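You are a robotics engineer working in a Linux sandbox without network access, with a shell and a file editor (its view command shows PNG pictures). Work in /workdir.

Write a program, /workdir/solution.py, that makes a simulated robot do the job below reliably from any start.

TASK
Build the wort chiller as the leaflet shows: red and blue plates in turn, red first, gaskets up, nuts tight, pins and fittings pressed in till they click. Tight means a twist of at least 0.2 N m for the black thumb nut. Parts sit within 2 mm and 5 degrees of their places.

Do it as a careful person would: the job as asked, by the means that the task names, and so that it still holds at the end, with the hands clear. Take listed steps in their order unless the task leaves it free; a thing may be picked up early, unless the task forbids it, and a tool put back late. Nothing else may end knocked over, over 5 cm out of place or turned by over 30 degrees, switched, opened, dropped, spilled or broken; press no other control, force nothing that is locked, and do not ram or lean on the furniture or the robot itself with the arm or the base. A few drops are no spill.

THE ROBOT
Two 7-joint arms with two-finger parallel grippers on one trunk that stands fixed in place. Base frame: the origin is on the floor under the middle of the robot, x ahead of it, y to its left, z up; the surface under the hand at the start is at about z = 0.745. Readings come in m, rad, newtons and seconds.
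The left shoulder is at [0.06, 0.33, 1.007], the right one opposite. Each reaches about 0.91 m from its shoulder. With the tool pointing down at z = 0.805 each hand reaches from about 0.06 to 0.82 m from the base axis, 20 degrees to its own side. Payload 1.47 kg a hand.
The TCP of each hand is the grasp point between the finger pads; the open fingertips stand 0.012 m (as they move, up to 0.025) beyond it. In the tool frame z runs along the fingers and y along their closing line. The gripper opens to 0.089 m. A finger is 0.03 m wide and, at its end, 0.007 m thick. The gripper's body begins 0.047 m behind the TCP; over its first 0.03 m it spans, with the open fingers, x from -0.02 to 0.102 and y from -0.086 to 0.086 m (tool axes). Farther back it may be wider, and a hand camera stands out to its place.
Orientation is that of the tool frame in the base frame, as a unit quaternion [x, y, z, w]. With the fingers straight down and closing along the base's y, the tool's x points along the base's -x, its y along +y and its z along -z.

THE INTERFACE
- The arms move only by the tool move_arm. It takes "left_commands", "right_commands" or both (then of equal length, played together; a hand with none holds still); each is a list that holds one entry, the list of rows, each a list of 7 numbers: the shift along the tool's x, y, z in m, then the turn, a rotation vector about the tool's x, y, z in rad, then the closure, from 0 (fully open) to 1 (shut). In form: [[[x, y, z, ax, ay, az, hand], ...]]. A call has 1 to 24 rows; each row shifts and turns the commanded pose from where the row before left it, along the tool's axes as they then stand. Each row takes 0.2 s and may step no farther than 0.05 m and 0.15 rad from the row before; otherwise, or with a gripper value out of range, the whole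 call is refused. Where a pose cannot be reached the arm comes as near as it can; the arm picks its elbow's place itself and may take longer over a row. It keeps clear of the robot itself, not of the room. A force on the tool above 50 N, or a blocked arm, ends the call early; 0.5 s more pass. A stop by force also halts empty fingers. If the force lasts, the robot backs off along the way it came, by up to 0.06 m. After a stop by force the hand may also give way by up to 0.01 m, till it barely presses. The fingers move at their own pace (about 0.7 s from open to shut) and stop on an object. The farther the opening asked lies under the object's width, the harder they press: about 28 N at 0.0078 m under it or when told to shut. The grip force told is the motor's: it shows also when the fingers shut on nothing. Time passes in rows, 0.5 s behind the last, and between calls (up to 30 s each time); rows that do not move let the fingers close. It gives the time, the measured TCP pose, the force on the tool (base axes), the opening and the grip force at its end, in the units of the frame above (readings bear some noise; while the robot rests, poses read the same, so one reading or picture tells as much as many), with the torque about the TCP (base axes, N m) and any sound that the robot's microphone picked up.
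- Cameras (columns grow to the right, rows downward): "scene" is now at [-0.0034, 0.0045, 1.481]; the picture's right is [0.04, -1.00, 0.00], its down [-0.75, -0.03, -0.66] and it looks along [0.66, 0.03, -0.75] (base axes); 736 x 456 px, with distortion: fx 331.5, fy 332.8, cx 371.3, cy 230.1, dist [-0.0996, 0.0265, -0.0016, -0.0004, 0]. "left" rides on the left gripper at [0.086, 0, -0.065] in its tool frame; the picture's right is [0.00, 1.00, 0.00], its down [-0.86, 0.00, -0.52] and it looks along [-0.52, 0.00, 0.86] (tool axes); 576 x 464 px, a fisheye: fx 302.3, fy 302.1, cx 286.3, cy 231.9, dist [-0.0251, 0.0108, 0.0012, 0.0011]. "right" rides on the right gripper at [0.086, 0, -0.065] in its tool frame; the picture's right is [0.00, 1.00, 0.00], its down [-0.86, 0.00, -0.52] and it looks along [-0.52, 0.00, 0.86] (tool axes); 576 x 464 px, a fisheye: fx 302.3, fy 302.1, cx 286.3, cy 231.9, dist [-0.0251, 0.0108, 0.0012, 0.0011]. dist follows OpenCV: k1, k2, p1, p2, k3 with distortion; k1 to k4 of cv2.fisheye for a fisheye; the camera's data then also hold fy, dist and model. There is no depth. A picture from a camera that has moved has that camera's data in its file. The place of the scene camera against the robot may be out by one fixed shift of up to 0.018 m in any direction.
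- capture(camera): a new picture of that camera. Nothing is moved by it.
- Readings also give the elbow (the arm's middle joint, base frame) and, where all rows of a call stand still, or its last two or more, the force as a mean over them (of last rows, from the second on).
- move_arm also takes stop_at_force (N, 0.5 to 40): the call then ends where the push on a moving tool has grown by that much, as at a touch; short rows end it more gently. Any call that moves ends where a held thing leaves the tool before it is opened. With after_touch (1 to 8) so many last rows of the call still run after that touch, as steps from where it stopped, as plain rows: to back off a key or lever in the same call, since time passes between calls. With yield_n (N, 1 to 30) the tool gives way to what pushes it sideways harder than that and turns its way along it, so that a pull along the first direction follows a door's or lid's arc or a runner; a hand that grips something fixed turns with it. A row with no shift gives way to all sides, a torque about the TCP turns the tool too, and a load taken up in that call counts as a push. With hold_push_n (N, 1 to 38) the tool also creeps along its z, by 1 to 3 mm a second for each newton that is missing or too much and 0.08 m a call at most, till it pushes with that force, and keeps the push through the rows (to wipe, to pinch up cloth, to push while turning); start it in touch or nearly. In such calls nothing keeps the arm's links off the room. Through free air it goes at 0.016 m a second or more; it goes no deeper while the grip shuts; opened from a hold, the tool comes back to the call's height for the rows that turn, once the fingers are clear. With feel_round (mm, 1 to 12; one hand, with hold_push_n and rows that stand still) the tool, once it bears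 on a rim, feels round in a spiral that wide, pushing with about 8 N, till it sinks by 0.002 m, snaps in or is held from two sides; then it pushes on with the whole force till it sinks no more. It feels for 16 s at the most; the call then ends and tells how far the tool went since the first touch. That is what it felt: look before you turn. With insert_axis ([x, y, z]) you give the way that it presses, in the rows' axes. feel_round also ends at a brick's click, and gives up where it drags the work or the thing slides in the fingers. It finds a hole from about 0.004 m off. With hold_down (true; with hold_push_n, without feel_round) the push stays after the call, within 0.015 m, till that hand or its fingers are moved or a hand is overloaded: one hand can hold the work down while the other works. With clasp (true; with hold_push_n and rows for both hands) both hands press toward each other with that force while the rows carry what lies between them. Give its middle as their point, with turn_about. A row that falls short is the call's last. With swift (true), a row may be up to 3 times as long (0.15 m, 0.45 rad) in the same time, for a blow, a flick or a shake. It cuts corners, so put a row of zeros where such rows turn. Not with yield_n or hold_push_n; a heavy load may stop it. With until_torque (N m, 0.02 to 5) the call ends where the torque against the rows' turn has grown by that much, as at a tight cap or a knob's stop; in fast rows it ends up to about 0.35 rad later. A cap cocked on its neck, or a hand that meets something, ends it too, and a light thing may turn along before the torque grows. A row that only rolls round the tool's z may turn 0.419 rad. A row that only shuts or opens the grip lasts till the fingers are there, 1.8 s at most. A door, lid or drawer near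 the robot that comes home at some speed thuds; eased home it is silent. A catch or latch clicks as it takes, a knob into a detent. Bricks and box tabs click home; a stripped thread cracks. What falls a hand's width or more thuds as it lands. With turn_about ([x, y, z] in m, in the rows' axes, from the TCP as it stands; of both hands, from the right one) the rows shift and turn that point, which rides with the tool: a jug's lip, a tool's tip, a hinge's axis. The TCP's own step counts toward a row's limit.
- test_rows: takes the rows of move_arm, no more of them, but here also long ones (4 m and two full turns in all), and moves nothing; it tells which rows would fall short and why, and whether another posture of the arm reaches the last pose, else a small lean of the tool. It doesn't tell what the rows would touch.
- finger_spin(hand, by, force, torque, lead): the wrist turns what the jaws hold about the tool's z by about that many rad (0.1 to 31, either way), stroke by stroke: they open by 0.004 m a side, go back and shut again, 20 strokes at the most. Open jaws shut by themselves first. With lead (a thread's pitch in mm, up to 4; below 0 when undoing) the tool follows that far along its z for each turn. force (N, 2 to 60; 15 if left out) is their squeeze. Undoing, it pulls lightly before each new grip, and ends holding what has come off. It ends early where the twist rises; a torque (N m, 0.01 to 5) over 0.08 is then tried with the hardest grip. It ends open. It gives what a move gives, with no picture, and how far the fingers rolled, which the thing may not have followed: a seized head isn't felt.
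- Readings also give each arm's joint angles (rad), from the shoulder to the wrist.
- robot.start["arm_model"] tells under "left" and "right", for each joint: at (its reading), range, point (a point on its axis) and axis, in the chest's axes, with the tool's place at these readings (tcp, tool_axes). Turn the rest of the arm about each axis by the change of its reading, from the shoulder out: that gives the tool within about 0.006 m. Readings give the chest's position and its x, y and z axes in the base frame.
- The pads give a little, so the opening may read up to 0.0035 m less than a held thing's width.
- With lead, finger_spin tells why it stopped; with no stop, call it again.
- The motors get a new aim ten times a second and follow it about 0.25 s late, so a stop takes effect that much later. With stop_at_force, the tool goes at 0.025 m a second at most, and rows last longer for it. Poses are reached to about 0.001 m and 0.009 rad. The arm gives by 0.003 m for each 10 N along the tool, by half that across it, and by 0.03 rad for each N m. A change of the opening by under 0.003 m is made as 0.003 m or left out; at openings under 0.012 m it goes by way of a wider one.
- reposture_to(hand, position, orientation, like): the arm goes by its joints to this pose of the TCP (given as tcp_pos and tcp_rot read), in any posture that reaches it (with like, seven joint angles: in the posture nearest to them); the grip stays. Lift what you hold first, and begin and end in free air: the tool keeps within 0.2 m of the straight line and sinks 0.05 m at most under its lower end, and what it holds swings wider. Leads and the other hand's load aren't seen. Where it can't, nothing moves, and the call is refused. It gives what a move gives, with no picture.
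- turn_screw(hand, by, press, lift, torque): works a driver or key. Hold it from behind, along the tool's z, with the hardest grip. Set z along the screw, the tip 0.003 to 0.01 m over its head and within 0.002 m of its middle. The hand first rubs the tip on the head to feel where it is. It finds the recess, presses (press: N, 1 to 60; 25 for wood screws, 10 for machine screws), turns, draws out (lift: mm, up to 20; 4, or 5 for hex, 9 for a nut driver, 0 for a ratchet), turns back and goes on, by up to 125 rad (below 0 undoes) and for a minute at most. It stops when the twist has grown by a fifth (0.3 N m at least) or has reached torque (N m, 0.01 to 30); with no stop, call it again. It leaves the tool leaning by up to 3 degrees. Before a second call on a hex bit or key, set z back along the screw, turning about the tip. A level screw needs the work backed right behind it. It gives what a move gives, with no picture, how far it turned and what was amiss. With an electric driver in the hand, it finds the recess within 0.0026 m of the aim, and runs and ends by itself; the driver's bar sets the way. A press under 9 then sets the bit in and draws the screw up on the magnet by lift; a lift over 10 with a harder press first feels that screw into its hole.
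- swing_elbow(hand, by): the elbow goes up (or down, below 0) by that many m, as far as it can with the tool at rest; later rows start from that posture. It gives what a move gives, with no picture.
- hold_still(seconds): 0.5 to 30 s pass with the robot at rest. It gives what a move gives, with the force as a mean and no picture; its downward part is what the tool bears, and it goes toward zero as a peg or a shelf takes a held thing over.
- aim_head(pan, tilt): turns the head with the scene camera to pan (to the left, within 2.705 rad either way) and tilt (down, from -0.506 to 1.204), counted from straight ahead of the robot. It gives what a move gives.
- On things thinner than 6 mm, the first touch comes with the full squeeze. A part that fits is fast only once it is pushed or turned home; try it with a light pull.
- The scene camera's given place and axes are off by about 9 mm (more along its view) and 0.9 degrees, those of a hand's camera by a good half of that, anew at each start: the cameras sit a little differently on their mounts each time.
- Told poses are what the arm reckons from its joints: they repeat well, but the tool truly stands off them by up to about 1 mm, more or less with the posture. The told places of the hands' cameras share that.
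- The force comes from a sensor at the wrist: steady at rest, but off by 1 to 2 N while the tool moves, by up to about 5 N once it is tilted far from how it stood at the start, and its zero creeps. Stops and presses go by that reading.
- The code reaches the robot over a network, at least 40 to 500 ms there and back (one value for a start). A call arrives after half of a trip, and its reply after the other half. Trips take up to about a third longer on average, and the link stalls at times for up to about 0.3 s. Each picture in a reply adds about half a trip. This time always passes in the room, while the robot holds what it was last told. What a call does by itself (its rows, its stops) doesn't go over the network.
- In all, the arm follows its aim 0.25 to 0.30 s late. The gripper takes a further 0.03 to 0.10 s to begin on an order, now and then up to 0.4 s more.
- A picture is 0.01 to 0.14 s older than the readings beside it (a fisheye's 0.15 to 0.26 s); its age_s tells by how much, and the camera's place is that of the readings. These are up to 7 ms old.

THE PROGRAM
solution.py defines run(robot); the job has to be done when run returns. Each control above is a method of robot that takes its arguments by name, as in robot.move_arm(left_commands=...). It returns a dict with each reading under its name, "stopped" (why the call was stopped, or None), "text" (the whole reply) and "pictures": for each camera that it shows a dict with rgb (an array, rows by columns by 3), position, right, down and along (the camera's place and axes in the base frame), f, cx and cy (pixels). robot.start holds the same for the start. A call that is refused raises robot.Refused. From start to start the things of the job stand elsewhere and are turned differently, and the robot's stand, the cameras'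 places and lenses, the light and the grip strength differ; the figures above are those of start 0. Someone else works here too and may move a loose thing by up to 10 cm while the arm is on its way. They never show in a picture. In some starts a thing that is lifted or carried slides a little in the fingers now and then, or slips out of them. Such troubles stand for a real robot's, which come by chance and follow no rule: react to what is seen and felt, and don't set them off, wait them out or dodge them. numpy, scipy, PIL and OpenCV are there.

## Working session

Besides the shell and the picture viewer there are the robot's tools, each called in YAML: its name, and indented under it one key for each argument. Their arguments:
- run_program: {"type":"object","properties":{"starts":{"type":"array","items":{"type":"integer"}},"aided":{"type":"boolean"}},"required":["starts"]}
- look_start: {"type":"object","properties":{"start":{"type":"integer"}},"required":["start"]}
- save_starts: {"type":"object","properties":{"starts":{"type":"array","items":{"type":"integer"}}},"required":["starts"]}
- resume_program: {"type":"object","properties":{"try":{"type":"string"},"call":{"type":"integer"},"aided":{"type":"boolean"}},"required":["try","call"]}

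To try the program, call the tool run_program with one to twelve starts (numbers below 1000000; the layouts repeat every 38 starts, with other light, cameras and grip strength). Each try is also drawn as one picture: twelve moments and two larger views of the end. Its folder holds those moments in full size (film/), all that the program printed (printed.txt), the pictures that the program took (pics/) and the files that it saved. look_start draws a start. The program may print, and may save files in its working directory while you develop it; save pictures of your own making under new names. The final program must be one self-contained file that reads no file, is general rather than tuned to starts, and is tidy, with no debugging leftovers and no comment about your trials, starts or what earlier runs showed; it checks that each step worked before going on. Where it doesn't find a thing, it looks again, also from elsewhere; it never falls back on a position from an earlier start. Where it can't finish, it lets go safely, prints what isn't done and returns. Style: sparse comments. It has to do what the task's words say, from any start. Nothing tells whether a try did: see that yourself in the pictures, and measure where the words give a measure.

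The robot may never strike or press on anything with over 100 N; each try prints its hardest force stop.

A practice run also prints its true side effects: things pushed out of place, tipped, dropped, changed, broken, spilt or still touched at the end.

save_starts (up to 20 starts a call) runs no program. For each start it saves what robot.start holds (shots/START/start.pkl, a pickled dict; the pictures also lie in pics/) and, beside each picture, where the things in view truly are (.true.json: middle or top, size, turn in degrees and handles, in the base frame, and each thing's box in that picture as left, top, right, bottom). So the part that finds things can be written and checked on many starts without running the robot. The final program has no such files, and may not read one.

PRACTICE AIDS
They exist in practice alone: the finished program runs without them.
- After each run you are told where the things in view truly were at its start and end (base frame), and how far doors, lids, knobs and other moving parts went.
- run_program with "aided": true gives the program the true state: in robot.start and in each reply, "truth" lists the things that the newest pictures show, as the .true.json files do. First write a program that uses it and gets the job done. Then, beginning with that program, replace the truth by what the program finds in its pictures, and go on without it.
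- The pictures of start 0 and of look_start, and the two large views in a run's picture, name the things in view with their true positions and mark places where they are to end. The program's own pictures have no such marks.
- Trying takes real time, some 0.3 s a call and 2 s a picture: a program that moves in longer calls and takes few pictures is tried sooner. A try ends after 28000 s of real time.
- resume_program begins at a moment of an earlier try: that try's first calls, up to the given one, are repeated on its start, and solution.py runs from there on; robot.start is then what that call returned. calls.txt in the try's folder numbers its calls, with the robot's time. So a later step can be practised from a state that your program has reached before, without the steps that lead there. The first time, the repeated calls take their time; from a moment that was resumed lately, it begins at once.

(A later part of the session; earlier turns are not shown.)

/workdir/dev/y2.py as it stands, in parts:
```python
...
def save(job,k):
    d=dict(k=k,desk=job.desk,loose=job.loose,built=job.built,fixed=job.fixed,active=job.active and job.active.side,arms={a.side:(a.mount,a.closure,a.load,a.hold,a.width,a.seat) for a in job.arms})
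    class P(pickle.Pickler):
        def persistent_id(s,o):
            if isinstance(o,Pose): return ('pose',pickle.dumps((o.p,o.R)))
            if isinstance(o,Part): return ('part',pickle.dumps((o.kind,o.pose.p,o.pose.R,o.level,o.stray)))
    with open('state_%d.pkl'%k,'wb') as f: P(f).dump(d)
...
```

View /workdir/runs/032_start505/film.png

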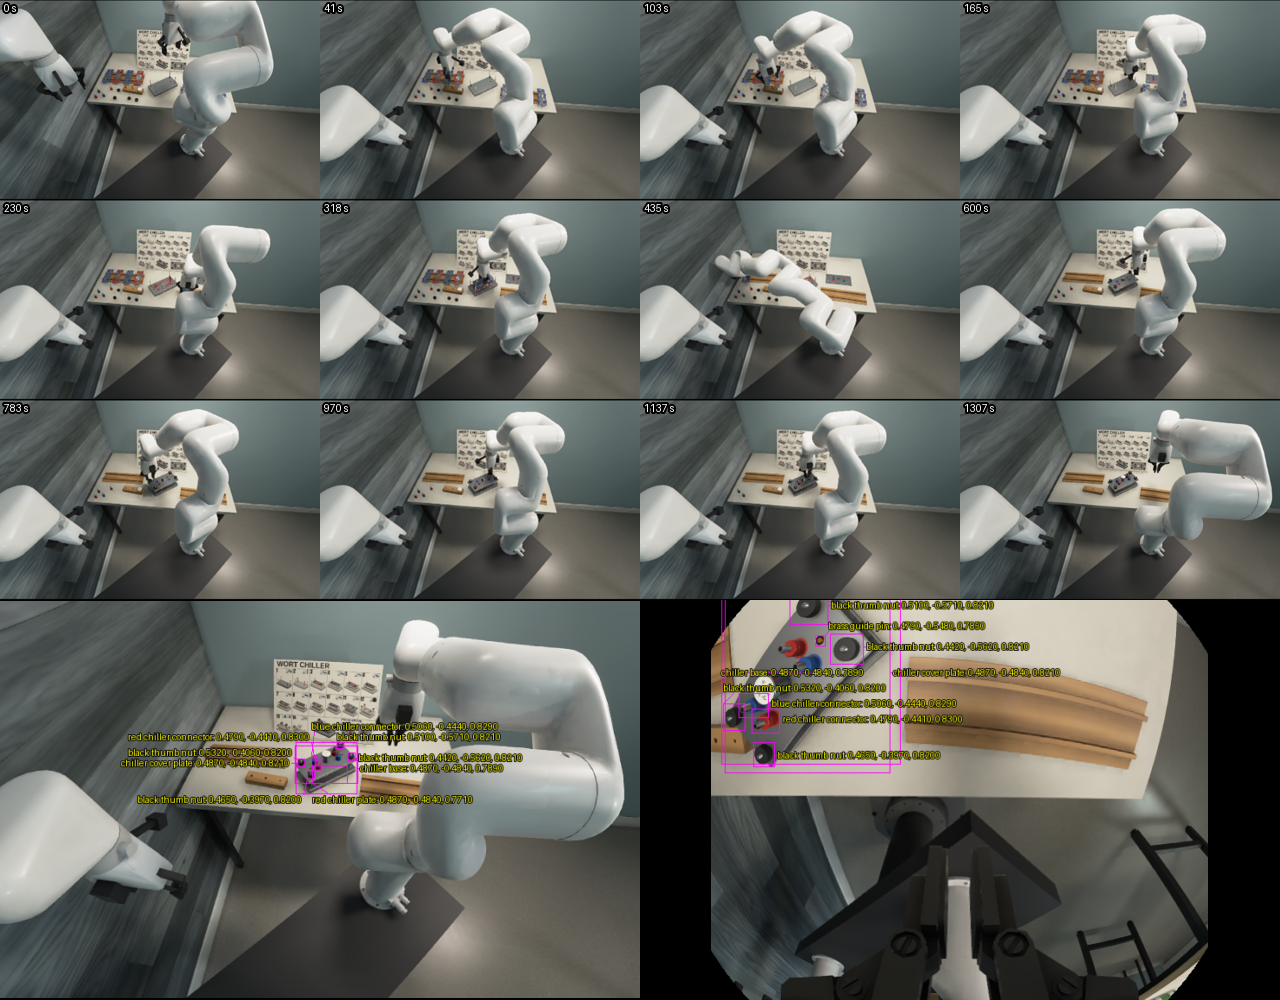

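```bash
cd /workdir; python - <<'E'
import glob,os
from PIL import Image, ImageDraw
ds=sorted(glob.glob('runs/032_*'))
W,H=432,348
im=Image.new('RGB',(W*4,H*3))
for k,d in enumerate(ds):
    ps=sorted([p for p in glob.glob(d+'/pics/*.png') if 'scene' not in p],key=lambda p:int(os.path.basename(p).split('_')[0]))
    print(d,len(ps),ps[-1] if ps else None)
    if ps:
        a=Image.open(ps[-1]).convert('RGB').resize((W,H))
        ImageDraw.Draw(a).text((4,4),d[-3:],fill=(255,255,0))
        im.paste(a,(W*(k%4),H*(k//4)))
im.save('/tmp/end032.png')
E
head -5 runs/032_start469/calls.txt | cut -c1-250; for s in 469 479 487 489 497; do echo == $s; grep -niE "force on|above 50|over 50|50 N|overload" runs/032_start$s/calls.txt | cut -c1-260 | head; tail -1 runs/032_start$s/calls.txt | cut -c1-200; done
```

```text
runs/032_start469 121 runs/032_start469/pics/907_left.png
runs/032_start472 125 runs/032_start472/pics/893_left.png
runs/032_start475 121 runs/032_start475/pics/909_left.png
runs/032_start477 126 runs/032_start477/pics/910_left.png
runs/032_start479 121 runs/032_start479/pics/899_left.png
runs/032_start481 121 runs/032_start481/pics/883_left.png
runs/032_start483 121 runs/032_start483/pics/885_left.png
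runs/032_start487 127 runs/032_start487/pics/909_left.png
runs/032_start489 124 runs/032_start489/pics/923_left.png
runs/032_start495 126 runs/032_start495/pics/893_left.png
runs/032_start497 121 runs/032_start497/pics/900_left.png
runs/032_start505 124 runs/032_start505/pics/875_right.png
1 5.0 s reposture_to
2 8.7 s reposture_to
3 10.8 s reposture_to
4 11.9 s hold_still
5 12.0 s capture
== 469
851 1280.5 s reposture_to
== 479
856 1431.2 s reposture_to
== 487
868 1363.2 s reposture_to
== 489
866 1516.1 s reposture_to
== 497
857 1411.0 s reposture_to
```

View /tmp/end032.png

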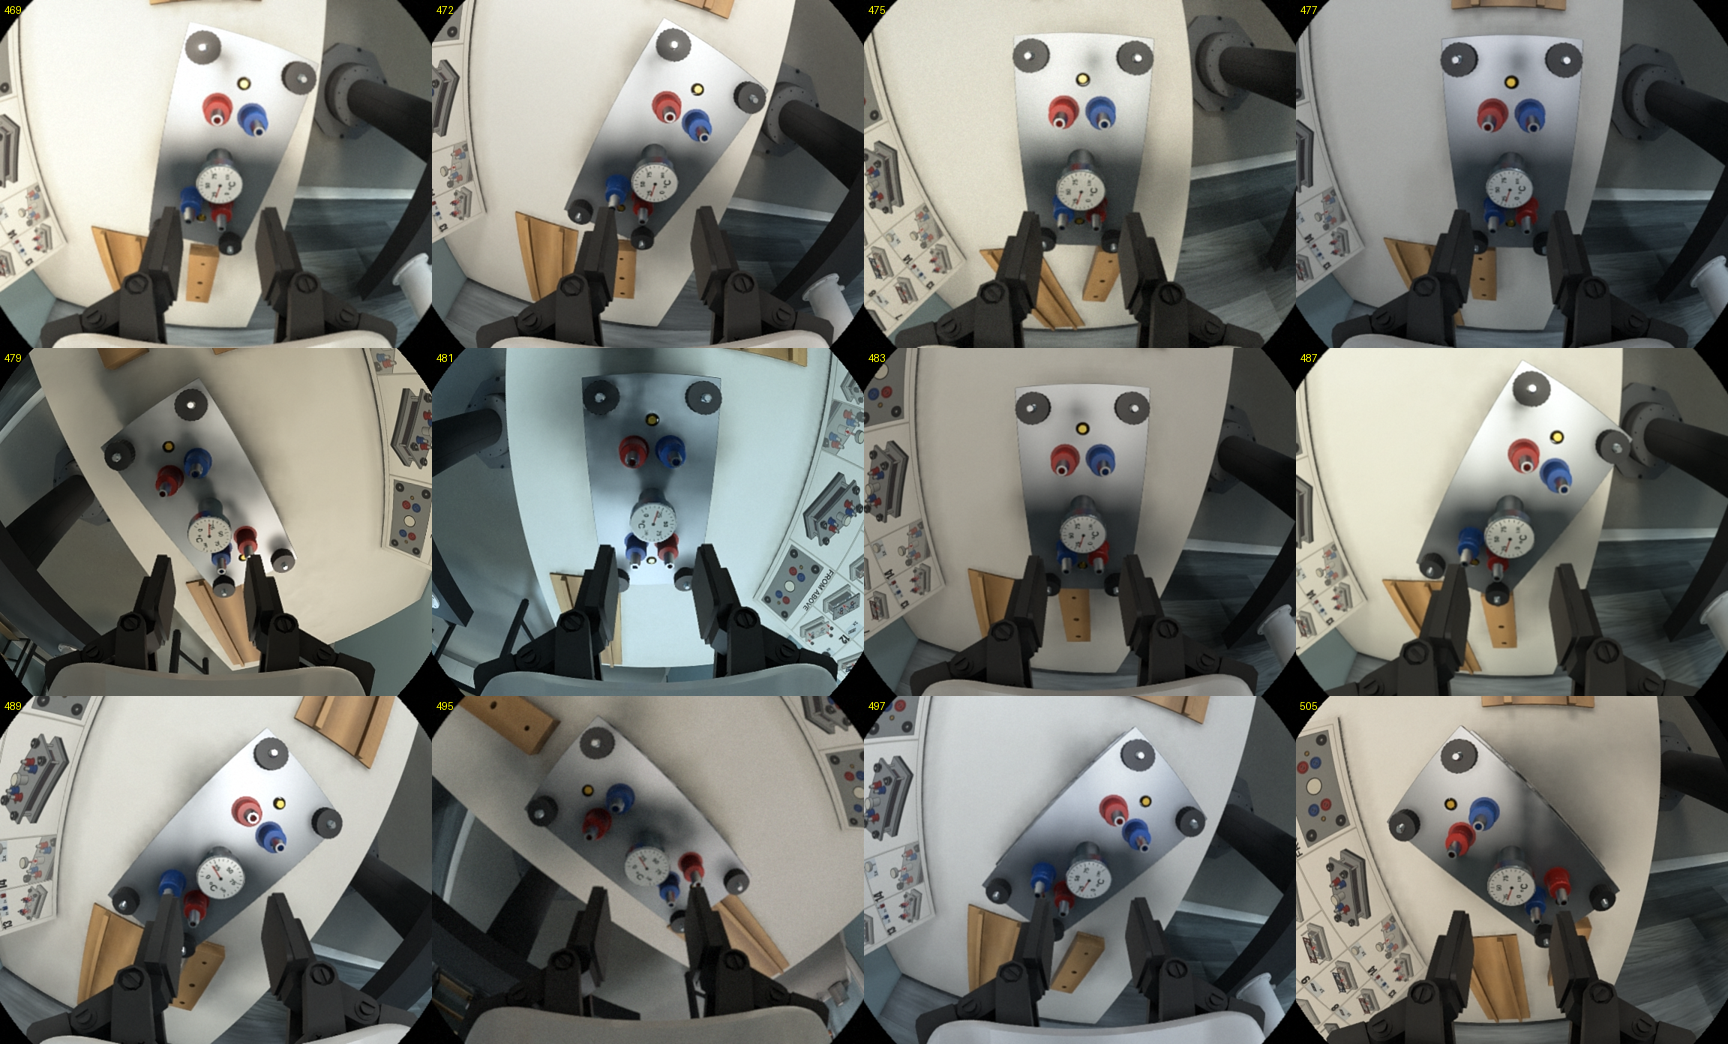

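```bash
cd /workdir; md5sum solution.py runs/032_start*/solution.py | awk '{print $1}' | sort | uniq -c; cat runs/032_start489/calls.txt | sed -E 's/^[0-9]+ [0-9.]+ s //' | sort | uniq -c; grep -nE "open\(|pickle|truth|imwrite|np\.load|np\.save|import os" solution.py | wc -l
```

```text
     13 13e0d608156848dc7ebf54e032fa7fc9
    122 capture
    169 hold_still
    490 move_arm
     85 reposture_to
0
```

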